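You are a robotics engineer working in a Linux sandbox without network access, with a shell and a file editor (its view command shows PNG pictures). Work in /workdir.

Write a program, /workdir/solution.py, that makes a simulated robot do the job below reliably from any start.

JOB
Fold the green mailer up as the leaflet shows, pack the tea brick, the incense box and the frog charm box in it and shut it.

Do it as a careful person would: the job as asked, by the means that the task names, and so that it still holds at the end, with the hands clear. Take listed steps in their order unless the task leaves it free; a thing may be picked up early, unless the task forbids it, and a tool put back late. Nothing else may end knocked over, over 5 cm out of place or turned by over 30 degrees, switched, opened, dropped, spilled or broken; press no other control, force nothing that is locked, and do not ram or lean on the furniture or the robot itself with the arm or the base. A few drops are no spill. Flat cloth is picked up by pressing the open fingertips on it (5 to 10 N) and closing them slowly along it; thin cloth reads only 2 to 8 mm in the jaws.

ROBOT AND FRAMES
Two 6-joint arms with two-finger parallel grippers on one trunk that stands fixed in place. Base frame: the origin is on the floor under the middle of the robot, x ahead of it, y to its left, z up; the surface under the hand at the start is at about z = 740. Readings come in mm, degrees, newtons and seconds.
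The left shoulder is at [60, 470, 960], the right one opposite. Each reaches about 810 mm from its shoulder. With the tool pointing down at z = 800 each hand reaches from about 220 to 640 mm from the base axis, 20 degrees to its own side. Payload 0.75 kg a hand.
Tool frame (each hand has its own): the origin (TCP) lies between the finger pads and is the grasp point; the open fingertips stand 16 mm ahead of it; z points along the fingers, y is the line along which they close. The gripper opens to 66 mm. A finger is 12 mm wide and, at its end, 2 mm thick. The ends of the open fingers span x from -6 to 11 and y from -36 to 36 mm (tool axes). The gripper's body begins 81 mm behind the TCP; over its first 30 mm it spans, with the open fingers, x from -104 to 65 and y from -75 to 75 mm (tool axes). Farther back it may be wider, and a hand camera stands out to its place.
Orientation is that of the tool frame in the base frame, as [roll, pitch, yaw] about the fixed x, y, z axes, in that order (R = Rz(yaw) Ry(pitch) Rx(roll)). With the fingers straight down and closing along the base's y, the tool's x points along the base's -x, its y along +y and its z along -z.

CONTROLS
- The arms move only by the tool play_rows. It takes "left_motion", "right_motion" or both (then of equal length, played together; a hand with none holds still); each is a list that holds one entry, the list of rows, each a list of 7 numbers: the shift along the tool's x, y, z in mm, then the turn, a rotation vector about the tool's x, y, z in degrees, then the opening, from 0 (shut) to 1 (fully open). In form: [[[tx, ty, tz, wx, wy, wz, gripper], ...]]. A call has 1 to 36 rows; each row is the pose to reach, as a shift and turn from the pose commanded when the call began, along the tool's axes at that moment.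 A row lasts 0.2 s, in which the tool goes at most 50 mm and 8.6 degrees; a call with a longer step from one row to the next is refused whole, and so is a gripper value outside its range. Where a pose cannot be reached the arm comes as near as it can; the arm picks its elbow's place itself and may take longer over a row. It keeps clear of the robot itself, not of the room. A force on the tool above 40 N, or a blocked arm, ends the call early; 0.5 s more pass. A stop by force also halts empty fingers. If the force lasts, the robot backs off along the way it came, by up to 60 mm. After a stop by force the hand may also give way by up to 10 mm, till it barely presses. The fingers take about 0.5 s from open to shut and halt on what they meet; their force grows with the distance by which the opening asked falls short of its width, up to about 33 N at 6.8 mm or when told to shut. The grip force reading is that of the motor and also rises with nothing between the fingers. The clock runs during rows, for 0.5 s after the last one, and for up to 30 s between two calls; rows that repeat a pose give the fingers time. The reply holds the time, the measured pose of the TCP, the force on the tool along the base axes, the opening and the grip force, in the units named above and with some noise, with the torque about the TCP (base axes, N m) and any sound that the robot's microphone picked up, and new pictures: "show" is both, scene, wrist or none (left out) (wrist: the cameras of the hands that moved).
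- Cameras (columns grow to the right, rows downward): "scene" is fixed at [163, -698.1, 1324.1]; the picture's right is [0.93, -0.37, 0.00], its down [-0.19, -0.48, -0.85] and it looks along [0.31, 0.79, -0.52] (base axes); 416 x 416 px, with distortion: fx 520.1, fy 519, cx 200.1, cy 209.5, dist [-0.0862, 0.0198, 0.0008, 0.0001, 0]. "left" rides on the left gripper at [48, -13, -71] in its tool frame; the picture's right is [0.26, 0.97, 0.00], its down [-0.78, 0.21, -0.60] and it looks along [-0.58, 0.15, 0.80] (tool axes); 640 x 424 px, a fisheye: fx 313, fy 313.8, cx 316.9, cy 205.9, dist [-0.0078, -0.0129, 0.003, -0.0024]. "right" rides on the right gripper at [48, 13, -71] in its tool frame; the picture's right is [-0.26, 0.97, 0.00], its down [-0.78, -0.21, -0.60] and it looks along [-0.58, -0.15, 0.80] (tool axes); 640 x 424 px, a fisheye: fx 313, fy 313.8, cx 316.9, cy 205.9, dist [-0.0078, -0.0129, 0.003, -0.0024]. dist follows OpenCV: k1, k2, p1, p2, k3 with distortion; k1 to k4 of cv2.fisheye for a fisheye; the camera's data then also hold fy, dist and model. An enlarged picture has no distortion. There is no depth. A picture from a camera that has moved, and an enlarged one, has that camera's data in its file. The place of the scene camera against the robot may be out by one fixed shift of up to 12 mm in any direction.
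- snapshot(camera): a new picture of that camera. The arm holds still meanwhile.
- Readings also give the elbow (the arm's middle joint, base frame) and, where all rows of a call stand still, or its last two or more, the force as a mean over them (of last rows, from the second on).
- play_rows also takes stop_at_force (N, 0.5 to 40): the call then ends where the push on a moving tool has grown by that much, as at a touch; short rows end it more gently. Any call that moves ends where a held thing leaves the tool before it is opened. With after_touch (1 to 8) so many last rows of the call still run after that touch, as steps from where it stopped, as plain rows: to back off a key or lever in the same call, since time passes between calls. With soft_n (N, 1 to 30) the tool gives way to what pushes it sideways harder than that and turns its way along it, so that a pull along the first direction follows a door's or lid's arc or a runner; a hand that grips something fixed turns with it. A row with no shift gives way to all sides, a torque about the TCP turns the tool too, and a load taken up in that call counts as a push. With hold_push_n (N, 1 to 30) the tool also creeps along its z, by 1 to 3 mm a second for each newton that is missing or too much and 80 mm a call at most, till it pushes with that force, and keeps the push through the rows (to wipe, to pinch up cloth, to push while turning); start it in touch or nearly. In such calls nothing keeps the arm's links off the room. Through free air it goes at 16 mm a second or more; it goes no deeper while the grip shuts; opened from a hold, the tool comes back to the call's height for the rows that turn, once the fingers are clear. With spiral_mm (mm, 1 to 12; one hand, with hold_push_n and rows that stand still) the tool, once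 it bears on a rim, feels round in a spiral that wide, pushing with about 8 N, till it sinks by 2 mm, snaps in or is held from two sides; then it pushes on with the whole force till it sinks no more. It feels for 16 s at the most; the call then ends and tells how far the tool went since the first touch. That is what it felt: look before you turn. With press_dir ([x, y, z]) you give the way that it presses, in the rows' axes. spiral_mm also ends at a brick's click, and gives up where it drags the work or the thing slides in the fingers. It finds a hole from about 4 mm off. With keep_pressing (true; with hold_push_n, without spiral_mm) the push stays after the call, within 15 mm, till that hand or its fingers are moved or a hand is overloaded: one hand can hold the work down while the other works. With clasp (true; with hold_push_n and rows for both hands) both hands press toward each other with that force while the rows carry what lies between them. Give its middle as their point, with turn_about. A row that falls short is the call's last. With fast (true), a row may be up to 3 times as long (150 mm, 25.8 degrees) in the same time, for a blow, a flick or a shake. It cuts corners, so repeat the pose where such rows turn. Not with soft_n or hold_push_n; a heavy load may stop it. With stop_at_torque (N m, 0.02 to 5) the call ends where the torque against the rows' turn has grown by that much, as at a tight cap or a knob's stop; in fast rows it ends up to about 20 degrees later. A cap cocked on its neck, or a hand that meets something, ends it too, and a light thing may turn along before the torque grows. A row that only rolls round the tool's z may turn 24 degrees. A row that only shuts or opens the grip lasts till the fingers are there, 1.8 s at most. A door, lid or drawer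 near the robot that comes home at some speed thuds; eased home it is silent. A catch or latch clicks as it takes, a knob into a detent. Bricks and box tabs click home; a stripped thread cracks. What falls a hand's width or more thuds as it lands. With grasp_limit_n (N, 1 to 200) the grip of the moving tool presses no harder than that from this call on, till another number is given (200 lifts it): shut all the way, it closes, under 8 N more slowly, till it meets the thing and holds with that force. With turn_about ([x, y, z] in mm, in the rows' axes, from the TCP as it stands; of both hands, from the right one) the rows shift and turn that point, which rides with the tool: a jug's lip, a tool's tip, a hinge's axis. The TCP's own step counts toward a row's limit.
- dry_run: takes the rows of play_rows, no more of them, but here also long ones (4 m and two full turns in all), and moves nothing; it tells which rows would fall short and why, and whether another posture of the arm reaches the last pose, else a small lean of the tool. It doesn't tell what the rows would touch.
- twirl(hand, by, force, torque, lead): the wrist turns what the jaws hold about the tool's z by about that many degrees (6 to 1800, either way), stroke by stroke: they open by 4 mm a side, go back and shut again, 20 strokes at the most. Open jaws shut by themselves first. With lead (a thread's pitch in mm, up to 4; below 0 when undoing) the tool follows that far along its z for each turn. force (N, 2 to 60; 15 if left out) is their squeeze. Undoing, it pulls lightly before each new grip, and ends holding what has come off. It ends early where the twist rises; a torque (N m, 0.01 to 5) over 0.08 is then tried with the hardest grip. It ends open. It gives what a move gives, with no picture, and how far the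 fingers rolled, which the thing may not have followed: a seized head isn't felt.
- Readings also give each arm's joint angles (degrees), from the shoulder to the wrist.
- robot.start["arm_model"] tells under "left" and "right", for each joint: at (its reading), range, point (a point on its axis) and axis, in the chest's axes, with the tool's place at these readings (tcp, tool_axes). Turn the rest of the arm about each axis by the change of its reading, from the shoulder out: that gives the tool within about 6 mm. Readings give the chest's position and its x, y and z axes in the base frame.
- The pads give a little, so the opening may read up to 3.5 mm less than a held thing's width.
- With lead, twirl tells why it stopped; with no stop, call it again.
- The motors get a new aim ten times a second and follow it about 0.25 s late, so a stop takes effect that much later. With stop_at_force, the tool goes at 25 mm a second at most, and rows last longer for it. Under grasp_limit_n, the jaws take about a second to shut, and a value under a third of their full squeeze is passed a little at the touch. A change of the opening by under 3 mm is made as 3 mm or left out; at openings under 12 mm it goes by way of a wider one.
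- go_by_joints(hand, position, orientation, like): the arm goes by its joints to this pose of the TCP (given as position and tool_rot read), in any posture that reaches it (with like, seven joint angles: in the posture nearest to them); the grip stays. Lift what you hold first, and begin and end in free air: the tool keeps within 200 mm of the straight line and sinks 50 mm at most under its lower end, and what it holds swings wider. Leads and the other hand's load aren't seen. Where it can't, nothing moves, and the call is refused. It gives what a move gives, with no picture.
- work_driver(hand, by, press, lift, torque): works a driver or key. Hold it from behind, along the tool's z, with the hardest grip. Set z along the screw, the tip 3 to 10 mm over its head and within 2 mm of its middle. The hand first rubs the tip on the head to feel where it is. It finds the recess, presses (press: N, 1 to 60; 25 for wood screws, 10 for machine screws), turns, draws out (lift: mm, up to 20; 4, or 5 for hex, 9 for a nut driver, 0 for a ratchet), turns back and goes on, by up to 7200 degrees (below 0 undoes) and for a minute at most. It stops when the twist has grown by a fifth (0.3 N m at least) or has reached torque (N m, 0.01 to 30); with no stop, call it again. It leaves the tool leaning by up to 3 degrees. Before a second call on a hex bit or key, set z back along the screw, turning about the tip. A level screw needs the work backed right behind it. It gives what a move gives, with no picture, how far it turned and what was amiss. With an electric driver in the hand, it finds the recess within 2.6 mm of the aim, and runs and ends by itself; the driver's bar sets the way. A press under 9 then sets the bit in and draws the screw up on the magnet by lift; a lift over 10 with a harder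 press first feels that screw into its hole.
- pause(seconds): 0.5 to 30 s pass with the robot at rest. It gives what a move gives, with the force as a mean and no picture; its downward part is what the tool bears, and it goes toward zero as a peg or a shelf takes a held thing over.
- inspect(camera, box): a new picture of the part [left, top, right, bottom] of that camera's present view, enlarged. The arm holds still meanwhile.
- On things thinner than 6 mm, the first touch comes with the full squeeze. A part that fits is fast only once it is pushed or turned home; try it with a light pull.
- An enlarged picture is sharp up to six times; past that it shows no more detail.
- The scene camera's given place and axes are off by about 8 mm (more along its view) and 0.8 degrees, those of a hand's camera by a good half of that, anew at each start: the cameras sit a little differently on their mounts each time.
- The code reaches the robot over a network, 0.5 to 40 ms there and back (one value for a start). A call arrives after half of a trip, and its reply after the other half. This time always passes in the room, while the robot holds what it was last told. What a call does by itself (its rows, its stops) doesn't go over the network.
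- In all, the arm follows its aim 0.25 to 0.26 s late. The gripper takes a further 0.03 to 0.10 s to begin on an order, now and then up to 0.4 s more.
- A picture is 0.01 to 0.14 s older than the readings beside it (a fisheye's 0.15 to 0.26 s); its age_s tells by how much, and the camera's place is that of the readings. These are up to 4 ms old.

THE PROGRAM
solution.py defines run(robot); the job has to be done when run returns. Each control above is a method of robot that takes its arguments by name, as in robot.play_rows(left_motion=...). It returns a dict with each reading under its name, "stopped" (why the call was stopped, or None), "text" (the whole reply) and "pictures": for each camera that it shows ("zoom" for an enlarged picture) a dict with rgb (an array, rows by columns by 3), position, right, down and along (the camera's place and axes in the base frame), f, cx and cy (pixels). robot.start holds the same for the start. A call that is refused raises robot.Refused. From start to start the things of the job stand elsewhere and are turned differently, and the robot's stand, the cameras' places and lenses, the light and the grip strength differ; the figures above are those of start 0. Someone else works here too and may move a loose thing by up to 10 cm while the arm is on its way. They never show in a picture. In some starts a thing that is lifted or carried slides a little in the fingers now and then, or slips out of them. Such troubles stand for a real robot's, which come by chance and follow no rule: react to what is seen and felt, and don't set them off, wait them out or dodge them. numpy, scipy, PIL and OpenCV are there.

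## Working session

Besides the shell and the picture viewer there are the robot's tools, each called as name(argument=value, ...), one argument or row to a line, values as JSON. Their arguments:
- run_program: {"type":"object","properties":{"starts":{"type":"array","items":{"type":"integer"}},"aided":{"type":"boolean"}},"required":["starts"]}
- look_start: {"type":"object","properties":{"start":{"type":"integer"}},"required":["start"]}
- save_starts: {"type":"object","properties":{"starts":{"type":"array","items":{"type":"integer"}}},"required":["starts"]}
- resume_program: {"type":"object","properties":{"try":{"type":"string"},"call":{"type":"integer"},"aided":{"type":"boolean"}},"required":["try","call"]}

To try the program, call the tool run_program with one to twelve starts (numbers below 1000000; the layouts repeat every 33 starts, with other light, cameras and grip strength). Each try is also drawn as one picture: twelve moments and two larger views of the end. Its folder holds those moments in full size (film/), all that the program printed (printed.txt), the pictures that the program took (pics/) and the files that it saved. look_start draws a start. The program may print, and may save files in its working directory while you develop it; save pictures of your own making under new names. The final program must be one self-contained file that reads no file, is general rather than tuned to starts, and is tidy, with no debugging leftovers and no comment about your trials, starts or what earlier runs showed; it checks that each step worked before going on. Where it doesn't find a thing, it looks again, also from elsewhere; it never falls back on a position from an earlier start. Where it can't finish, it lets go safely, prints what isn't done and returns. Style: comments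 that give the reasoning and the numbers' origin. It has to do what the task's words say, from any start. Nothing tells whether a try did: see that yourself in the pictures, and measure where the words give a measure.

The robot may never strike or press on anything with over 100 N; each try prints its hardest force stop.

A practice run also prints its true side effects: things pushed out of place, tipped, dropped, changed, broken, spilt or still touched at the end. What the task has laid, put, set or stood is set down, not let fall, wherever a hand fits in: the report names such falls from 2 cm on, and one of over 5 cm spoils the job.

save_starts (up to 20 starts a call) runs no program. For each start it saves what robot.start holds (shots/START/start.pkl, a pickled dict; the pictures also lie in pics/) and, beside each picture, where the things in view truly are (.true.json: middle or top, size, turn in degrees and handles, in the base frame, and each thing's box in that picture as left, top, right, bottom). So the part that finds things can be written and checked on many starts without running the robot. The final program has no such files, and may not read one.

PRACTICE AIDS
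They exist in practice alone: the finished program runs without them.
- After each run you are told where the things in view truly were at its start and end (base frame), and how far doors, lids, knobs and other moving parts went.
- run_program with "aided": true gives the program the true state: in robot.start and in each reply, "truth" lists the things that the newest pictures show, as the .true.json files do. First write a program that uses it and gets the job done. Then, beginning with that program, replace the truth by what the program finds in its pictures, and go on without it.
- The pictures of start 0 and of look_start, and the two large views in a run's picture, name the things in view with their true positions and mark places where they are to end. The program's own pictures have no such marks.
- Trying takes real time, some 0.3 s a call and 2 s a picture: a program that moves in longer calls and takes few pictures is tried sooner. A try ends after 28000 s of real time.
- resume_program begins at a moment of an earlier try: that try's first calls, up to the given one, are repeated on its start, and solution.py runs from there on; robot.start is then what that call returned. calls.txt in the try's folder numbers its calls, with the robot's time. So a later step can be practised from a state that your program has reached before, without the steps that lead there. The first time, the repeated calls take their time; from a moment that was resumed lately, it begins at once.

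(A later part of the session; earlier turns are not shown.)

run_program(
  starts=[49,51,53,55,57,59,61,63],
  aided=true,
)

```text
start 49: the program ran to its end; ended at 2349 s after 808 calls; force stops 0; side effects: none; picture: runs/108_start49/film.png
truly, at the start (base frame, mm): green mailer middle [330.0, -129.0, 741.0], turned -86.0 degrees; tea brick middle [437.0, 205.0, 748.0], turned -101.0 degrees; green mailer inside top [334.0, -129.0, 743.0], turned -86.0 degrees; incense box middle [341.0, -417.0, 748.0], turned -5.0 degrees; frog charm box middle [468.0, -385.0, 748.0], turned -30.0 degrees; green mailer left outer wall middle [321.0, -8.0, 741.0], turned to -0.0 degrees (shut 90.0, open 0.0); green mailer left front ear middle [240.0, -29.0, 741.0], turned to -0.0 degrees (shut 90.0, open 0.0); green mailer left wall top middle [318.0, 29.0, 741.0], turned to -0.0 degrees (shut 90.0, open 0.0); green mailer left inner wall middle [315.0, 65.0, 741.0], turned to -0.0 degrees (shut 90.0, open 0.0); green mailer left back ear middle [404.0, -16.0, 741.0], turned to 0.0 degrees (shut 90.0, open 0.0); green mailer front wall middle [247.0, -136.0, 741.0], turned to 0.0 degrees (shut 90.0, open 0.0); green mailer back wall middle [414.0, -123.0, 741.0], turned to -0.0 degrees (shut 90.0, open 0.0); green mailer right inner wall middle [345.0, -323.0, 741.0], turned to -0.0 degrees (shut 90.0, open 0.0); green mailer right wall top middle [342.0, -288.0, 741.0], turned to -0.0 degrees (shut 90.0, open 0.0); green mailer right outer wall middle [340.0, -251.0, 741.0], turned to -0.0 degrees (shut 90.0, open 0.0); green mailer left lid wing middle [488.0, -15.0, 741.0], turned to 0.0 degrees (shut 90.0, open 0.0)
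truly, at the end (base frame, mm): green mailer left wall top middle [388.0, 89.0, 808.0], turned to 94.1 degrees (shut 90.0, open 0.0); green mailer right wall top middle [388.0, -82.0, 808.0], turned to 94.5 degrees (shut 90.0, open 0.0); green mailer right outer wall middle [388.0, -85.0, 775.0], turned to 89.6 degrees (shut 90.0, open 0.0); green mailer left outer wall middle [388.0, 92.0, 775.0], turned to 89.6 degrees (shut 90.0, open 0.0); green mailer right lid wing middle [390.0, -73.0, 782.0], turned to 91.2 degrees (shut 90.0, open 0.0); green mailer left lid wing middle [390.0, 80.0, 782.0], turned to 91.9 degrees (shut 90.0, open 0.0); green mailer right inner wall middle [388.0, -78.0, 775.0], turned to 84.9 degrees (shut 90.0, open 0.0); green mailer left inner wall middle [388.0, 85.0, 775.0], turned to 85.3 degrees (shut 90.0, open 0.0); green mailer lid middle [388.0, 4.0, 806.0], turned to 91.5 degrees (shut 90.0, open 0.0); green mailer front wall middle [337.0, 4.0, 775.0], turned to 89.2 degrees (shut 90.0, open 0.0); green mailer back wall middle [438.0, 4.0, 775.0], turned to 91.1 degrees (shut 90.0, open 0.0); white mug lid middle [295.0, 440.0, 755.0], turned -90.0 degrees; clear cover middle [440.0, 515.0, 796.0], turned -90.0 degrees; steel infuser middle [295.0, 530.0, 760.0], turned -90.0 degrees; small teal cup middle [400.0, -550.0, 759.0], turned -90.0 degrees; small yellow cup middle [310.0, -550.0, 759.0], turned -90.0 degrees
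truly, parts that move: green mailer left outer wall turns from 90 (shut) to 0 (open) degrees: -0 at the start, -0 to 90.4 on the way, 89.6 at the end; green mailer left front ear turns from 90 (shut) to 0 (open) degrees: -0 at the start, -26 to 172 on the way, 89.4 at the end; green mailer left wall top turns from 90 (shut) to 0 (open) degrees: -0 at the start, -0.2 to 106.5 on the way, 94.1 at the end; green mailer left inner wall turns from 90 (shut) to 0 (open) degrees: -0 at the start, -0 to 110.6 on the way, 85.3 at the end; green mailer left back ear turns from 90 (shut) to 0 (open) degrees: 0 at the start, -28.8 to 169.3 on the way, 89.4 at the end; green mailer front wall turns from 90 (shut) to 0 (open) degrees: 0 at the start, 0 to 148.2 on the way, 89.2 at the end; green mailer back wall turns from 90 (shut) to 0 (open) degrees: -0 at the start, -0 to 149.2 on the way, 91.1 at the end; green mailer right inner wall turns from 90 (shut) to 0 (open) degrees: -0 at the start, -0 to 112 on the way, 84.9 at the end
FAIL 808 Trouble('shutting the lid')

start 51: the program ran to its end; ended at 365 s after 126 calls; force stops 0; side effects: none; picture: runs/108_start51/film.png
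truly, at the start (base frame, mm): green mailer middle [311.0, -37.0, 741.0], turned -87.0 degrees; tea brick middle [470.0, 244.0, 748.0], turned 100.0 degrees; green mailer inside top [315.0, -37.0, 743.0], turned -87.0 degrees; incense box middle [585.0, -205.0, 748.0], turned -34.0 degrees; frog charm box middle [539.0, -322.0, 748.0], turned -45.0 degrees; small black cup middle [310.0, -700.0, 759.0], turned -90.0 degrees; green mailer left wall top middle [303.0, 122.0, 741.0], turned to -0.0 degrees (shut 90.0, open 0.0); green mailer left outer wall middle [305.0, 85.0, 741.0], turned to -0.0 degrees (shut 90.0, open 0.0); green mailer left inner wall middle [301.0, 158.0, 741.0], turned to -0.0 degrees (shut 90.0, open 0.0); green mailer left back ear middle [388.0, 74.0, 741.0], turned to 0.0 degrees (shut 90.0, open 0.0); green mailer left front ear middle [223.0, 66.0, 741.0], turned to -0.0 degrees (shut 90.0, open 0.0); green mailer left lid wing middle [471.0, 73.0, 741.0], turned to 0.0 degrees (shut 90.0, open 0.0); green mailer back wall middle [395.0, -33.0, 741.0], turned to -0.0 degrees (shut 90.0, open 0.0); stepped side middle [475.0, -660.0, 811.0], turned -90.0 degrees; green mailer front wall middle [227.0, -41.0, 741.0], turned to 0.0 degrees (shut 90.0, open 0.0); green mailer lid middle [477.0, -29.0, 741.0], turned to -0.0 degrees (shut 90.0, open 0.0)
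truly, at the end (base frame, mm): green mailer middle [345.0, -7.0, 742.0], turned -46.0 degrees; tea brick middle [284.0, 291.0, 748.0], turned 90.0 degrees; green mailer inside top [348.0, -4.0, 743.0], turned -46.0 degrees; incense box middle [585.0, -205.0, 748.0], turned -34.0 degrees; frog charm box middle [539.0, -322.0, 748.0], turned -45.0 degrees; green mailer left lid wing middle [393.0, 182.0, 742.0], turned to 0.0 degrees (shut 90.0, open 0.0); green mailer right front ear middle [361.0, -141.0, 742.0], turned to 0.0 degrees (shut 90.0, open 0.0); green mailer left back ear middle [329.0, 127.0, 742.0], turned to 0.0 degrees (shut 90.0, open 0.0); green mailer right wall top middle [456.0, -121.0, 742.0], turned to 0.2 degrees (shut 90.0, open 0.0); green mailer right inner wall middle [481.0, -146.0, 742.0], turned to 0.0 degrees (shut 90.0, open 0.0); green mailer right outer wall middle [430.0, -94.0, 741.0], turned to -0.0 degrees (shut 90.0, open 0.0); green mailer lid middle [464.0, 109.0, 742.0], turned to -0.0 degrees (shut 90.0, open 0.0); green mailer tuck flap middle [521.0, 164.0, 742.0], turned to 0.0 degrees (shut 90.0, open 0.0); green mailer front wall middle [285.0, -65.0, 742.0], turned to 0.0 degrees (shut 90.0, open 0.0); green mailer left wall top middle [234.0, 107.0, 742.0], turned to 0.1 degrees (shut 90.0, open 0.0); green mailer left outer wall middle [260.0, 80.0, 742.0], turned to -0.0 degrees (shut 90.0, open 0.0)
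truly, parts that move: green mailer left wall top turns from 90 (shut) to 0 (open) degrees: -0 at the start, -0 to 0.1 on the way, 0.1 at the end; green mailer left outer wall turns from 90 (shut) to 0 (open) degrees: -0 at the start, -0 to -0 on the way, -0 at the end; green mailer left inner wall turns from 90 (shut) to 0 (open) degrees: -0 at the start, -0 to -0 on the way, 0 at the end; green mailer left back ear turns from 90 (shut) to 0 (open) degrees: 0 at the start, 0 to 0 on the way, 0 at the end; green mailer left front ear turns from 90 (shut) to 0 (open) degrees: -0 at the start, -0 to -0 on the way, 0 at the end; green mailer left lid wing turns from 90 (shut) to 0 (open) degrees: 0 at the start, 0 to 0 on the way, 0 at the end; green mailer back wall turns from 90 (shut) to 0 (open) degrees: -0 at the start, -0 to -0 on the way, 0 at the end; green mailer front wall turns from 90 (shut) to 0 (open) degrees: 0 at the start, 0 to 0 on the way, 0 at the end
FAIL 126 Trouble('the tea brick is not to be seen')

start 53: the program ran to its end; ended at 1018 s after 401 calls; force stops 0; side effects: none; picture: runs/108_start53/film.png
truly, at the start (base frame, mm): green mailer middle [243.0, -48.0, 741.0], turned -82.0 degrees; tea brick middle [483.0, 245.0, 748.0], turned -84.0 degrees; green mailer inside top [247.0, -48.0, 743.0], turned -82.0 degrees; incense box middle [467.0, -272.0, 748.0], turned -176.0 degrees; frog charm box middle [383.0, -267.0, 748.0], turned 99.0 degrees; green mailer left back ear middle [311.0, 69.0, 741.0], turned to 0.0 degrees (shut 90.0, open 0.0); green mailer left lid wing middle [394.0, 74.0, 741.0], turned to 0.0 degrees (shut 90.0, open 0.0); green mailer back wall middle [327.0, -37.0, 741.0], turned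 to -0.0 degrees (shut 90.0, open 0.0); green mailer lid middle [408.0, -26.0, 741.0], turned to -0.0 degrees (shut 90.0, open 0.0); green mailer left outer wall middle [227.0, 73.0, 741.0], turned to -0.0 degrees (shut 90.0, open 0.0); small teal cup middle [400.0, -450.0, 759.0], turned -90.0 degrees; green mailer left wall top middle [222.0, 109.0, 741.0], turned to -0.0 degrees (shut 90.0, open 0.0); green mailer right inner wall middle [269.0, -241.0, 741.0], turned to -0.0 degrees (shut 90.0, open 0.0); small white cup middle [490.0, -450.0, 759.0], turned -90.0 degrees; green mailer left inner wall middle [218.0, 145.0, 741.0], turned to -0.0 degrees (shut 90.0, open 0.0); small yellow cup middle [310.0, -450.0, 759.0], turned -90.0 degrees
truly, at the end (base frame, mm): green mailer middle [243.0, -48.0, 741.0], turned -82.0 degrees; tea brick middle [288.0, 292.0, 748.0], turned -89.0 degrees; green mailer inside top [247.0, -48.0, 743.0], turned -82.0 degrees; incense box middle [495.0, -283.0, 748.0], turned -90.0 degrees; frog charm box middle [383.0, -267.0, 748.0], turned 99.0 degrees; green mailer right back ear middle [339.0, -144.0, 741.0], turned to 0.0 degrees (shut 90.0, open 0.0); green mailer right inner wall middle [269.0, -241.0, 741.0], turned to -0.0 degrees (shut 90.0, open 0.0); green mailer right wall top middle [264.0, -206.0, 741.0], turned to -0.0 degrees (shut 90.0, open 0.0); green mailer right lid wing middle [421.0, -127.0, 741.0], turned to 0.0 degrees (shut 90.0, open 0.0); green mailer right outer wall middle [259.0, -169.0, 741.0], turned to -0.0 degrees (shut 90.0, open 0.0); green mailer left lid wing middle [394.0, 74.0, 741.0], turned to 0.0 degrees (shut 90.0, open 0.0); green mailer left back ear middle [311.0, 69.0, 741.0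], turned to 0.0 degrees (shut 90.0, open 0.0); green mailer left inner wall middle [218.0, 145.0, 741.0], turned to -0.0 degrees (shut 90.0, open 0.0); green mailer back wall middle [327.0, -37.0, 741.0], turned to -0.0 degrees (shut 90.0, open 0.0); green mailer right front ear middle [176.0, -165.0, 741.0], turned to -0.0 degrees (shut 90.0, open 0.0); green mailer left wall top middle [222.0, 109.0, 741.0], turned to -0.0 degrees (shut 90.0, open 0.0)
truly, parts that move: green mailer left back ear turns from 90 (shut) to 0 (open) degrees: 0 at the start, 0 to 0 on the way, 0 at the end; green mailer left lid wing turns from 90 (shut) to 0 (open) degrees: 0 at the start, 0 to 0 on the way, 0 at the end; green mailer back wall turns from 90 (shut) to 0 (open) degrees: -0 at the start, -0 to -0 on the way, -0 at the end; green mailer lid turns from 90 (shut) to 0 (open) degrees: -0 at the start, -0 to -0 on the way, -0 at the end; green mailer left outer wall turns from 90 (shut) to 0 (open) degrees: -0 at the start, -0 to -0 on the way, -0 at the end; green mailer left wall top turns from 90 (shut) to 0 (open) degrees: -0 at the start, -0 to -0 on the way, -0 at the end; green mailer right inner wall turns from 90 (shut) to 0 (open) degrees: -0 at the start, -0 to -0 on the way, -0 at the end; green mailer left inner wall turns from 90 (shut) to 0 (open) degrees: -0 at the start, -0 to -0 on the way, -0 at the end
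FAIL 401 Trouble('setting the frog charm box aside')

start 55: the program ran to its end; ended at 2446 s after 854 calls; force stops 0; side effects: none; picture: runs/108_start55/film.png
truly, at the start (base frame, mm): green mailer middle [340.0, 6.0, 741.0], turned -85.0 degrees; tea brick middle [444.0, 275.0, 748.0], turned 142.0 degrees; green mailer inside top [344.0, 7.0, 743.0], turned -85.0 degrees; incense box middle [358.0, -316.0, 748.0], turned 128.0 degrees; frog charm box middle [476.0, -252.0, 748.0], turned 73.0 degrees; green mailer left back ear middle [413.0, 121.0, 741.0], turned to 0.0 degrees (shut 90.0, open 0.0); green mailer left outer wall middle [329.0, 128.0, 741.0], turned to -0.0 degrees (shut 90.0, open 0.0); green mailer left wall top middle [326.0, 165.0, 741.0], turned to -0.0 degrees (shut 90.0, open 0.0); green mailer left lid wing middle [496.0, 123.0, 741.0], turned to 0.0 degrees (shut 90.0, open 0.0); green mailer back wall middle [424.0, 14.0, 741.0], turned to -0.0 degrees (shut 90.0, open 0.0); green mailer left inner wall middle [323.0, 200.0, 741.0], turned to -0.0 degrees (shut 90.0, open 0.0); green mailer lid middle [506.0, 21.0, 741.0], turned to -0.0 degrees (shut 90.0, open 0.0); green mailer left front ear middle [248.0, 106.0, 741.0], turned to -0.0 degrees (shut 90.0, open 0.0); green mailer front wall middle [257.0, -1.0, 741.0], turned to 0.0 degrees (shut 90.0, open 0.0); green mailer right inner wall middle [358.0, -188.0, 741.0], turned to -0.0 degrees (shut 90.0, open 0.0); green mailer right wall top middle [354.0, -152.0, 741.0], turned to -0.0 degrees (shut 90.0, open 0.0)
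truly, at the end (base frame, mm): green mailer right wall top middle [398.0, -88.0, 808.0], turned to 94.2 degrees (shut 90.0, open 0.0); green mailer left wall top middle [394.0, 82.0, 808.0], turned to 94.2 degrees (shut 90.0, open 0.0); green mailer right outer wall middle [398.0, -91.0, 775.0], turned to 89.6 degrees (shut 90.0, open 0.0); green mailer right lid wing middle [400.0, -78.0, 782.0], turned to 93.8 degrees (shut 90.0, open 0.0); green mailer right inner wall middle [398.0, -84.0, 775.0], turned to 85.2 degrees (shut 90.0, open 0.0); green mailer left outer wall middle [394.0, 86.0, 775.0], turned to 89.6 degrees (shut 90.0, open 0.0); green mailer left lid wing middle [396.0, 74.0, 782.0], turned to 89.6 degrees (shut 90.0, open 0.0); green mailer left inner wall middle [394.0, 79.0, 775.0], turned to 85.1 degrees (shut 90.0, open 0.0); green mailer lid middle [396.0, -3.0, 806.0], turned to 91.5 degrees (shut 90.0, open 0.0); green mailer front wall middle [345.0, -4.0, 775.0], turned to 89.2 degrees (shut 90.0, open 0.0); green mailer tuck flap middle [348.0, -4.0, 774.0], turned to 88.1 degrees (shut 90.0, open 0.0); green mailer back wall middle [446.0, -2.0, 775.0], turned to 91.1 degrees (shut 90.0, open 0.0); small yellow cup middle [360.0, -500.0, 759.0], turned -90.0 degrees; white mug lid middle [345.0, 490.0, 755.0], turned -90.0 degrees; small teal cup middle [450.0, -500.0, 759.0], turned -90.0 degrees; small white cup middle [540.0, -500.0, 759.0], turned -90.0 degrees
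truly, parts that move: green mailer left back ear turns from 90 (shut) to 0 (open) degrees: 0 at the start, -29.2 to 167.5 on the way, 89.5 at the end; green mailer left outer wall turns from 90 (shut) to 0 (open) degrees: -0 at the start, -0 to 90.5 on the way, 89.6 at the end; green mailer left wall top turns from 90 (shut) to 0 (open) degrees: -0 at the start, -0.1 to 103.8 on the way, 94.2 at the end; green mailer left lid wing turns from 90 (shut) to 0 (open) degrees: 0 at the start, 0 to 166.2 on the way, 89.6 at the end; green mailer back wall turns from 90 (shut) to 0 (open) degrees: -0 at the start, -0 to 149.3 on the way, 91.1 at the end; green mailer left inner wall turns from 90 (shut) to 0 (open) degrees: -0 at the start, -0 to 112.6 on the way, 85.1 at the end; green mailer lid turns from 90 (shut) to 0 (open) degrees: -0 at the start, -1.4 to 91.5 on the way, 91.5 at the end; green mailer left front ear turns from 90 (shut) to 0 (open) degrees: -0 at the start, -28 to 172 on the way, 89.4 at the end
FAIL 854 Trouble('shutting the lid')

start 57: the program ran to its end; ended at 2422 s after 853 calls; force stops 0; side effects: none; picture: runs/108_start57/film.png
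truly, at the start (base frame, mm): green mailer middle [339.0, 6.0, 741.0], turned -117.0 degrees; tea brick middle [572.0, 203.0, 748.0], turned -3.0 degrees; green mailer inside top [343.0, 5.0, 743.0], turned -117.0 degrees; incense box middle [509.0, -306.0, 748.0], turned 166.0 degrees; frog charm box middle [409.0, -312.0, 748.0], turned -116.0 degrees; green mailer left front ear middle [313.0, 139.0, 741.0], turned to -0.0 degrees (shut 90.0, open 0.0); green mailer left outer wall middle [394.0, 115.0, 741.0], turned to -0.0 degrees (shut 90.0, open 0.0); green mailer left wall top middle [410.0, 148.0, 741.0], turned to -0.0 degrees (shut 90.0, open 0.0); green mailer front wall middle [264.0, 44.0, 741.0], turned to 0.0 degrees (shut 90.0, open 0.0); green mailer left back ear middle [461.0, 65.0, 741.0], turned to 0.0 degrees (shut 90.0, open 0.0); green mailer left inner wall middle [427.0, 180.0, 741.0], turned to -0.0 degrees (shut 90.0, open 0.0); green mailer back wall middle [414.0, -31.0, 741.0], turned to -0.0 degrees (shut 90.0, open 0.0); green mailer right front ear middle [217.0, -52.0, 741.0], turned to -0.0 degrees (shut 90.0, open 0.0); green mailer right wall top middle [267.0, -135.0, 741.0], turned to -0.0 degrees (shut 90.0, open 0.0); green mailer right back ear middle [364.0, -126.0, 741.0], turned to 0.0 degrees (shut 90.0, open 0.0); green mailer right outer wall middle [284.0, -103.0, 741.0], turned to -0.0 degrees (shut 90.0, open 0.0)
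truly, at the end (base frame, mm): green mailer right wall top middle [398.0, -91.0, 808.0], turned to 94.2 degrees (shut 90.0, open 0.0); green mailer left wall top middle [397.0, 79.0, 808.0], turned to 94.6 degrees (shut 90.0, open 0.0); green mailer right outer wall middle [398.0, -95.0, 775.0], turned to 89.6 degrees (shut 90.0, open 0.0); green mailer right lid wing middle [400.0, -82.0, 782.0], turned to 93.4 degrees (shut 90.0, open 0.0); green mailer right inner wall middle [398.0, -88.0, 775.0], turned to 85.2 degrees (shut 90.0, open 0.0); green mailer left outer wall middle [397.0, 82.0, 775.0], turned to 89.6 degrees (shut 90.0, open 0.0); green mailer left lid wing middle [399.0, 71.0, 782.0], turned to 90.2 degrees (shut 90.0, open 0.0); green mailer left inner wall middle [397.0, 75.0, 775.0], turned to 84.8 degrees (shut 90.0, open 0.0); green mailer lid middle [398.0, -6.0, 806.0], turned to 91.5 degrees (shut 90.0, open 0.0); green mailer front wall middle [347.0, -7.0, 775.0], turned to 89.2 degrees (shut 90.0, open 0.0); green mailer tuck flap middle [350.0, -7.0, 774.0], turned to 88.1 degrees (shut 90.0, open 0.0); green mailer back wall middle [448.0, -6.0, 775.0], turned to 91.1 degrees (shut 90.0, open 0.0); white mug lid middle [345.0, 490.0, 755.0], turned -90.0 degrees; small yellow cup middle [360.0, -500.0, 759.0], turned -90.0 degrees; small teal cup middle [450.0, -500.0, 759.0], turned -90.0 degrees; small white cup middle [540.0, -500.0, 759.0], turned -90.0 degrees
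truly, parts that move: green mailer left front ear turns from 90 (shut) to 0 (open) degrees: -0 at the start, -26.8 to 172 on the way, 89.4 at the end; green mailer left outer wall turns from 90 (shut) to 0 (open) degrees: -0 at the start, -0 to 90.4 on the way, 89.6 at the end; green mailer left wall top turns from 90 (shut) to 0 (open) degrees: -0 at the start, -0.9 to 117.4 on the way, 94.6 at the end; green mailer front wall turns from 90 (shut) to 0 (open) degrees: 0 at the start, 0 to 148.4 on the way, 89.2 at the end; green mailer left back ear turns from 90 (shut) to 0 (open) degrees: 0 at the start, -28.7 to 172 on the way, 89.5 at the end; green mailer left inner wall turns from 90 (shut) to 0 (open) degrees: -0 at the start, -0 to 109.4 on the way, 84.8 at the end; green mailer back wall turns from 90 (shut) to 0 (open) degrees: -0 at the start, -0 to 149.1 on the way, 91.1 at the end; green mailer right front ear turns from 90 (shut) to 0 (open) degrees: -0 at the start, -26.8 to 169.2 on the way, 89.4 at the end
FAIL 853 Trouble('shutting the lid')

start 59: the program ran to its end; ended at 1993 s after 680 calls; force stops 1, the hardest at 40 N; side effects: none; picture: runs/108_start59/film.png
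truly, at the start (base frame, mm): green mailer middle [270.0, -117.0, 741.0], turned -104.0 degrees; tea brick middle [521.0, 165.0, 748.0], turned -107.0 degrees; green mailer inside top [274.0, -118.0, 743.0], turned -104.0 degrees; incense box middle [504.0, -309.0, 748.0], turned 30.0 degrees; frog charm box middle [329.0, -368.0, 748.0], turned 126.0 degrees; green mailer left wall top middle [307.0, 37.0, 741.0], turned to -0.0 degrees (shut 90.0, open 0.0); green mailer left outer wall middle [298.0, 1.0, 741.0], turned to -0.0 degrees (shut 90.0, open 0.0); green mailer left inner wall middle [315.0, 72.0, 741.0], turned to -0.0 degrees (shut 90.0, open 0.0); green mailer left front ear middle [214.0, 6.0, 741.0], turned to -0.0 degrees (shut 90.0, open 0.0); green mailer left back ear middle [375.0, -33.0, 741.0], turned to 0.0 degrees (shut 90.0, open 0.0); green mailer right back ear middle [325.0, -241.0, 741.0], turned to 0.0 degrees (shut 90.0, open 0.0); green mailer right lid wing middle [407.0, -255.0, 741.0], turned to 0.0 degrees (shut 90.0, open 0.0); green mailer front wall middle [188.0, -98.0, 741.0], turned to 0.0 degrees (shut 90.0, open 0.0); green mailer back wall middle [351.0, -137.0, 741.0], turned to -0.0 degrees (shut 90.0, open 0.0); green mailer right inner wall middle [224.0, -307.0, 741.0], turned to -0.0 degrees (shut 90.0, open 0.0); green mailer right wall top middle [233.0, -272.0, 741.0], turned to -0.0 degrees (shut 90.0, open 0.0)
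truly, at the end (base frame, mm): green mailer middle [403.0, -5.0, 741.0], turned -95.0 degrees; tea brick middle [528.0, 247.0, 748.0], turned -46.0 degrees; green mailer inside top [407.0, -5.0, 743.0], turned -95.0 degrees; incense box middle [504.0, -309.0, 748.0], turned 30.0 degrees; frog charm box middle [291.0, -320.0, 748.0], turned 89.0 degrees; green mailer right lid wing middle [446.0, -110.0, 857.0], turned to 1.3 degrees (shut 90.0, open 0.0); green mailer left lid wing middle [463.0, 92.0, 857.0], turned to 0.1 degrees (shut 90.0, open 0.0); green mailer right wall top middle [396.0, -89.0, 809.0], turned to 87.5 degrees (shut 90.0, open 0.0); green mailer left wall top middle [410.0, 80.0, 808.0], turned to 94.7 degrees (shut 90.0, open 0.0); green mailer left front ear middle [382.0, 83.0, 774.0], turned to 89.4 degrees (shut 90.0, open 0.0); green mailer tuck flap middle [452.0, -9.0, 936.0], turned to 5.9 degrees (shut 90.0, open 0.0); green mailer right outer wall middle [396.0, -93.0, 775.0], turned to 89.6 degrees (shut 90.0, open 0.0); green mailer left outer wall middle [410.0, 84.0, 775.0], turned to 89.6 degrees (shut 90.0, open 0.0); green mailer right inner wall middle [396.0, -86.0, 776.0], turned to 91.8 degrees (shut 90.0, open 0.0); green mailer left inner wall middle [410.0, 77.0, 775.0], turned to 84.7 degrees (shut 90.0, open 0.0); green mailer right back ear middle [425.0, -92.0, 774.0], turned to 89.4 degrees (shut 90.0, open 0.0)
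truly, parts that move: green mailer left wall top turns from 90 (shut) to 0 (open) degrees: -0 at the start, -0.3 to 103.8 on the way, 94.7 at the end; green mailer left outer wall turns from 90 (shut) to 0 (open) degrees: -0 at the start, -7.5 to 90.4 on the way, 89.6 at the end; green mailer left inner wall turns from 90 (shut) to 0 (open) degrees: -0 at the start, -0 to 111.8 on the way, 84.7 at the end; green mailer left front ear turns from 90 (shut) to 0 (open) degrees: -0 at the start, -31.3 to 170.6 on the way, 89.4 at the end; green mailer left back ear turns from 90 (shut) to 0 (open) degrees: 0 at the start, -31.2 to 168 on the way, 89.4 at the end; green mailer right back ear turns from 90 (shut) to 0 (open) degrees: 0 at the start, -31.2 to 170.5 on the way, 89.4 at the end; green mailer right lid wing turns from 90 (shut) to 0 (open) degrees: 0 at the start, 0 to 6.5 on the way, 1.3 at the end; green mailer front wall turns from 90 (shut) to 0 (open) degrees: 0 at the start, 0 to 149.9 on the way, 89.8 at the end
FAIL 680 Trouble('the frog charm box is not to be seen')

start 61: the program ran to its end; ended at 1971 s after 677 calls; force stops 0; side effects: none; picture: runs/108_start61/film.png
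truly, at the start (base frame, mm): green mailer middle [334.0, 52.0, 741.0], turned -87.0 degrees; tea brick middle [481.0, 293.0, 748.0], turned -70.0 degrees; green mailer inside top [338.0, 52.0, 743.0], turned -87.0 degrees; incense box middle [513.0, -136.0, 748.0], turned 24.0 degrees; frog charm box middle [485.0, -242.0, 748.0], turned 136.0 degrees; green mailer right inner wall middle [343.0, -143.0, 741.0], turned to -0.0 degrees (shut 90.0, open 0.0); green mailer right wall top middle [341.0, -107.0, 741.0], turned to -0.0 degrees (shut 90.0, open 0.0); green mailer right outer wall middle [339.0, -70.0, 741.0], turned to -0.0 degrees (shut 90.0, open 0.0); green mailer right back ear middle [421.0, -51.0, 741.0], turned to 0.0 degrees (shut 90.0, open 0.0); green mailer right front ear middle [256.0, -59.0, 741.0], turned to -0.0 degrees (shut 90.0, open 0.0); green mailer right lid wing middle [504.0, -42.0, 741.0], turned to 0.0 degrees (shut 90.0, open 0.0); green mailer left outer wall middle [329.0, 174.0, 741.0], turned to -0.0 degrees (shut 90.0, open 0.0); green mailer left wall top middle [327.0, 211.0, 741.0], turned to -0.0 degrees (shut 90.0, open 0.0); green mailer left back ear middle [412.0, 163.0, 741.0], turned to 0.0 degrees (shut 90.0, open 0.0); green mailer left front ear middle [247.0, 155.0, 741.0], turned to -0.0 degrees (shut 90.0, open 0.0); green mailer left inner wall middle [325.0, 247.0, 741.0], turned to -0.0 degrees (shut 90.0, open 0.0)
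truly, at the end (base frame, mm): green mailer right wall top middle [403.0, -98.0, 808.0], turned to 94.9 degrees (shut 90.0, open 0.0); green mailer left wall top middle [403.0, 72.0, 808.0], turned to 94.8 degrees (shut 90.0, open 0.0); green mailer left outer wall middle [403.0, 76.0, 775.0], turned to 89.6 degrees (shut 90.0, open 0.0); green mailer right outer wall middle [403.0, -101.0, 775.0], turned to 89.6 degrees (shut 90.0, open 0.0); green mailer right lid wing middle [405.0, -88.0, 782.0], turned to 93.9 degrees (shut 90.0, open 0.0); green mailer left lid wing middle [405.0, 64.0, 782.0], turned to 91.6 degrees (shut 90.0, open 0.0); green mailer right inner wall middle [403.0, -94.0, 775.0], turned to 84.5 degrees (shut 90.0, open 0.0); green mailer left inner wall middle [403.0, 69.0, 775.0], turned to 84.6 degrees (shut 90.0, open 0.0); green mailer lid middle [403.0, -13.0, 806.0], turned to 91.5 degrees (shut 90.0, open 0.0); green mailer front wall middle [352.0, -13.0, 775.0], turned to 89.2 degrees (shut 90.0, open 0.0); green mailer tuck flap middle [355.0, -13.0, 774.0], turned to 88.1 degrees (shut 90.0, open 0.0); green mailer back wall middle [453.0, -13.0, 775.0], turned to 91.1 degrees (shut 90.0, open 0.0); small teal cup middle [400.0, -450.0, 759.0], turned -90.0 degrees; small yellow cup middle [310.0, -450.0, 759.0], turned -90.0 degrees; small white cup middle [490.0, -450.0, 759.0], turned -90.0 degrees; stepped side middle [425.0, -540.0, 811.0], turned -90.0 degrees
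truly, parts that move: green mailer right inner wall turns from 90 (shut) to 0 (open) degrees: -0 at the start, -0 to 111.2 on the way, 84.5 at the end; green mailer right wall top turns from 90 (shut) to 0 (open) degrees: -0 at the start, -0.4 to 106.5 on the way, 94.9 at the end; green mailer right outer wall turns from 90 (shut) to 0 (open) degrees: -0 at the start, -0.4 to 90.4 on the way, 89.6 at the end; green mailer right back ear turns from 90 (shut) to 0 (open) degrees: 0 at the start, -27.4 to 170.2 on the way, 89.5 at the end; green mailer right front ear turns from 90 (shut) to 0 (open) degrees: -0 at the start, -30.7 to 172 on the way, 89.4 at the end; green mailer right lid wing turns from 90 (shut) to 0 (open) degrees: 0 at the start, 0 to 168.5 on the way, 93.9 at the end; green mailer left outer wall turns from 90 (shut) to 0 (open) degrees: -0 at the start, -0 to 90.4 on the way, 89.6 at the end; green mailer left wall top turns from 90 (shut) to 0 (open) degrees: -0 at the start, -0.2 to 107.7 on the way, 94.8 at the end
END 677 1971.0

start 63: the program ran to its end; ended at 2671 s after 923 calls; force stops 0; side effects: none; picture: runs/108_start63/film.png
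truly, at the start (base frame, mm): green mailer middle [310.0, -38.0, 741.0], turned -84.0 degrees; tea brick middle [512.0, 290.0, 748.0], turned 165.0 degrees; green mailer inside top [314.0, -38.0, 743.0], turned -84.0 degrees; incense box middle [460.0, -271.0, 748.0], turned -6.0 degrees; frog charm box middle [613.0, -210.0, 748.0], turned 70.0 degrees; green mailer left back ear middle [380.0, 77.0, 741.0], turned to 0.0 degrees (shut 90.0, open 0.0); green mailer left outer wall middle [296.0, 83.0, 741.0], turned to -0.0 degrees (shut 90.0, open 0.0); green mailer left wall top middle [292.0, 120.0, 741.0], turned to -0.0 degrees (shut 90.0, open 0.0); green mailer left inner wall middle [288.0, 155.0, 741.0], turned to -0.0 degrees (shut 90.0, open 0.0); green mailer right outer wall middle [323.0, -160.0, 741.0], turned to -0.0 degrees (shut 90.0, open 0.0); green mailer right wall top middle [327.0, -196.0, 741.0], turned to -0.0 degrees (shut 90.0, open 0.0); green mailer left lid wing middle [463.0, 81.0, 741.0], turned to 0.0 degrees (shut 90.0, open 0.0); green mailer right front ear middle [239.0, -154.0, 741.0], turned to -0.0 degrees (shut 90.0, open 0.0); green mailer right inner wall middle [331.0, -232.0, 741.0], turned to -0.0 degrees (shut 90.0, open 0.0); green mailer left front ear middle [216.0, 59.0, 741.0], turned to -0.0 degrees (shut 90.0, open 0.0); green mailer back wall middle [393.0, -29.0, 741.0], turned to -0.0 degrees (shut 90.0, open 0.0)
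truly, at the end (base frame, mm): green mailer right wall top middle [398.0, -84.0, 808.0], turned to 94.3 degrees (shut 90.0, open 0.0); green mailer left wall top middle [406.0, 87.0, 808.0], turned to 94.8 degrees (shut 90.0, open 0.0); green mailer right outer wall middle [397.0, -87.0, 775.0], turned to 89.6 degrees (shut 90.0, open 0.0); green mailer right lid wing middle [400.0, -74.0, 782.0], turned to 94.6 degrees (shut 90.0, open 0.0); green mailer right inner wall middle [398.0, -80.0, 775.0], turned to 85.1 degrees (shut 90.0, open 0.0); green mailer left outer wall middle [407.0, 90.0, 775.0], turned to 89.6 degrees (shut 90.0, open 0.0); green mailer left lid wing middle [408.0, 77.0, 782.0], turned to 92.6 degrees (shut 90.0, open 0.0); green mailer left inner wall middle [406.0, 83.0, 775.0], turned to 84.6 degrees (shut 90.0, open 0.0); green mailer lid middle [402.0, 2.0, 806.0], turned to 91.5 degrees (shut 90.0, open 0.0); green mailer front wall middle [351.0, 4.0, 775.0], turned to 89.2 degrees (shut 90.0, open 0.0); green mailer tuck flap middle [354.0, 4.0, 774.0], turned to 88.1 degrees (shut 90.0, open 0.0); green mailer back wall middle [452.0, -1.0, 775.0], turned to 91.1 degrees (shut 90.0, open 0.0); small yellow cup middle [360.0, -450.0, 759.0], turned -90.0 degrees; small teal cup middle [450.0, -450.0, 759.0], turned -90.0 degrees; small white cup middle [540.0, -450.0, 759.0], turned -90.0 degrees; stepped side middle [475.0, -540.0, 811.0], turned -90.0 degrees
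truly, parts that move: green mailer left back ear turns from 90 (shut) to 0 (open) degrees: 0 at the start, -28.8 to 172 on the way, 89.4 at the end; green mailer left outer wall turns from 90 (shut) to 0 (open) degrees: -0 at the start, -3.7 to 90.5 on the way, 89.6 at the end; green mailer left wall top turns from 90 (shut) to 0 (open) degrees: -0 at the start, -0.3 to 109.2 on the way, 94.8 at the end; green mailer left inner wall turns from 90 (shut) to 0 (open) degrees: -0 at the start, -0 to 111.5 on the way, 84.6 at the end; green mailer right outer wall turns from 90 (shut) to 0 (open) degrees: -0 at the start, -0 to 90.4 on the way, 89.6 at the end; green mailer right wall top turns from 90 (shut) to 0 (open) degrees: -0 at the start, -0.3 to 95.2 on the way, 94.3 at the end; green mailer left lid wing turns from 90 (shut) to 0 (open) degrees: 0 at the start, 0 to 169.9 on the way, 92.6 at the end; green mailer right front ear turns from 90 (shut) to 0 (open) degrees: -0 at the start, -30.8 to 172 on the way, 89.4 at the end
FAIL 923 Trouble('shutting the lid')
```

```bash
cd /workdir; ls runs | tail -12; wc -l src/*.py; for s in 49 55; do echo == $s; grep -v 'choose\|press \[' runs/108_start$s/trace.txt | tail -25 | cut -c1-220; done
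```

```text
104_start48
105_start34
106_start34
107_start34
108_start49
108_start51
108_start53
108_start55
108_start57
108_start59
108_start61
108_start63
    73 src/a_math.py
   168 src/b_arm.py
   162 src/c_card.py
   357 src/d_see.py
    61 src/dry.py
   296 src/e_move.py
    40 src/f_job.py
   497 src/g_fold.py
   104 src/h_shut.py
   173 src/i_pack.py
   154 src/j_plan.py
    65 src/k_look.py
    16 src/s_run.py
     5 src/t1.py
     5 src/t2.py
     5 src/t3.py
     9 src/t4.py
    30 src/t5.py
    90 src/z_dev.py
  2310 total
== 49
704 # shutting the lid -1 stage 0 [0, 0] m 390 7 1 
707    carried at -14 -25 106 miss -0.1 -0.2 -1.5 F 2 -4 3 gap 39.0 | oF -0 2 21 | m 386.3 4.4 0.8 0.0 back=91 lid=47 tuck=121
708    entered at -27 -24 83 miss 2.0 0.7 -1.6 F 2 -2 2 gap 35.2 | oF 0 2 20 | m 386.3 4.4 0.8 0.0 lid=71 tuck=114
709    down at -49 -23 70 miss 1.2 2.3 -2.6 F -2 3 7 gap 65.6 | oF 0 2 20 | m 386.2 4.5 0.8 0.0 lid=92 tuck=88
711    pressed at -49 -22 70 miss 1.1 2.8 -2.8 F 0 -0 18 gap 65.6 | oF 1 2 19 | m 386.2 4.5 0.8 0.0 
723 look 2 0 mis 0 d 0.4 0.9 -0.0 lid=83 tuck=91
723 # shutting the lid -1 stage 1 [1, 0] m 389 7 1 
739 look 2 0 mis 0 d 0.4 0.8 -0.0 lid=84
739 # shutting the lid -1 stage 1 [1, 1] m 389 7 1 
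739 # sliding the mailer into place -1 stage 0 [0] m 389 7 1 
739      slide [-8. 83. 75.] [ 0.  -1.  -0.2]
742      slide [ -8. -83.  75.] [ 0.   1.  -0.2]
748    slid at -2 78 74 miss -2.3 2.1 -1.0 F -7 5 13 gap 33.3 | oF 0 -1 2 | m 386.7 4.0 0.4 0.0 
757 look 2 0 mis 0 d 0.4 0.8 -0.1
757 # sliding the mailer into place 1 stage 0 [1] m 390 8 1 
757      slide [-8. 83. 75.] [ 0.  -1.  -0.2]
760      slide [ -8. -83.  75.] [ 0.   1.  -0.2]
766    slid at -3 77 74 miss -1.6 1.3 -1.1 F -4 5 13 gap 32.3 | oF 1 1 0 | m 388.0 3.3 0.0 0.0 
775 look 2 0 mis 0 d 0.5 0.7 -0.1
775 # sliding the mailer into place 1 stage 1 [2] m 392 6 1 
791 look 2 0 mis 0 d 0.4 0.6 -0.0 lid=84
791 # shutting the lid -1 stage 1 [1, 2] m 391 6 1 
808 look 2 0 mis 0 d 0.7 0.6 0.0 lid=84
808 # shutting the lid -1 stage 1 [1, 3] m 392 6 1 
808 TROUBLE Trouble('shutting the lid') ['trial:2200', 'close_lid:2022', 'achieve:1905']
== 55
730 # sliding the mailer into place -1 stage 0 [0] m 406 -16 3 
736      slide [-8. 83. 75.] [ 0.  -1.  -0.2]
739      slide [ -8. -83.  75.] [ 0.   1.  -0.2]
745    slid at -15 106 60 miss -3.1 5.9 -15.5 F -1 -1 1 gap 33.6 | oF 7 -1 11 | m 396.7 0.7 1.7 0.0 
754 LOOK 2 0 mis 0 d -0.1 -0.7 -0.3 W+=97 WRONG W+=90+7
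754 # sliding the mailer into place 1 stage 0 [1] m 398 -9 1 
754      slide [-8. 83. 75.] [ 0.  -1.  -0.2]
757      slide [ -8. -83.  75.] [ 0.   1.  -0.2]
763    slid at -11 98 62 miss -2.8 6.3 -13.0 F 0 -0 1 gap 33.2 | oF 1 -6 14 | m 396.0 0.0 1.2 0.0 
772 look 2 0 mis 0 d -0.1 -0.6 -0.2 W+=92
772 # sliding the mailer into place 1 stage 1 [2] m 397 -8 1 
779 look 1 0 mis 0 d 0.8 -1.0 -0.3
782    carried at -15 -10 104 miss -0.4 -0.5 -2.5 F 3 -4 3 gap 37.2 | oF 0 2 20 | m 395.7 -3.1 1.1 0.0 lid=50 tuck=121 T+=95 I+=85
783    entered at -29 -9 80 miss 0.1 0.9 -3.9 F 0 1 1 gap 35.6 | oF 0 2 20 | m 395.7 -3.1 1.1 0.0 lid=74 tuck=108
784    down at -52 -8 70 miss -1.3 2.3 -1.5 F -3 4 4 gap 65.6 | oF 0 1 20 | m 396.1 -3.1 1.2 0.0 lid=92 tuck=88
786    pressed at -51 -7 70 miss -1.1 2.6 -1.8 F -3 1 17 gap 65.6 | oF -0 1 20 | m 396.1 -3.1 1.2 0.0 
798 look 2 0 mis 0 d 0.1 -0.5 -0.3 lid=83 tuck=92
798 # shutting the lid -1 stage 1 [1, 0] m 397 -7 1 
816 look 2 0 mis 0 d -0.2 -0.3 -0.4 lid=84
816 # shutting the lid -1 stage 1 [1, 1] m 397 -7 0 
835 look 2 0 mis 0 d 0.2 -0.3 -0.3 lid=84
835 # shutting the lid -1 stage 1 [1, 2] m 397 -7 1 
854 look 2 0 mis 0 d 0.1 -0.3 -0.3 lid=84
854 # shutting the lid -1 stage 1 [1, 3] m 397 -7 1 
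854 TROUBLE Trouble('shutting the lid') ['trial:2200', 'close_lid:2022', 'achieve:1905']
```

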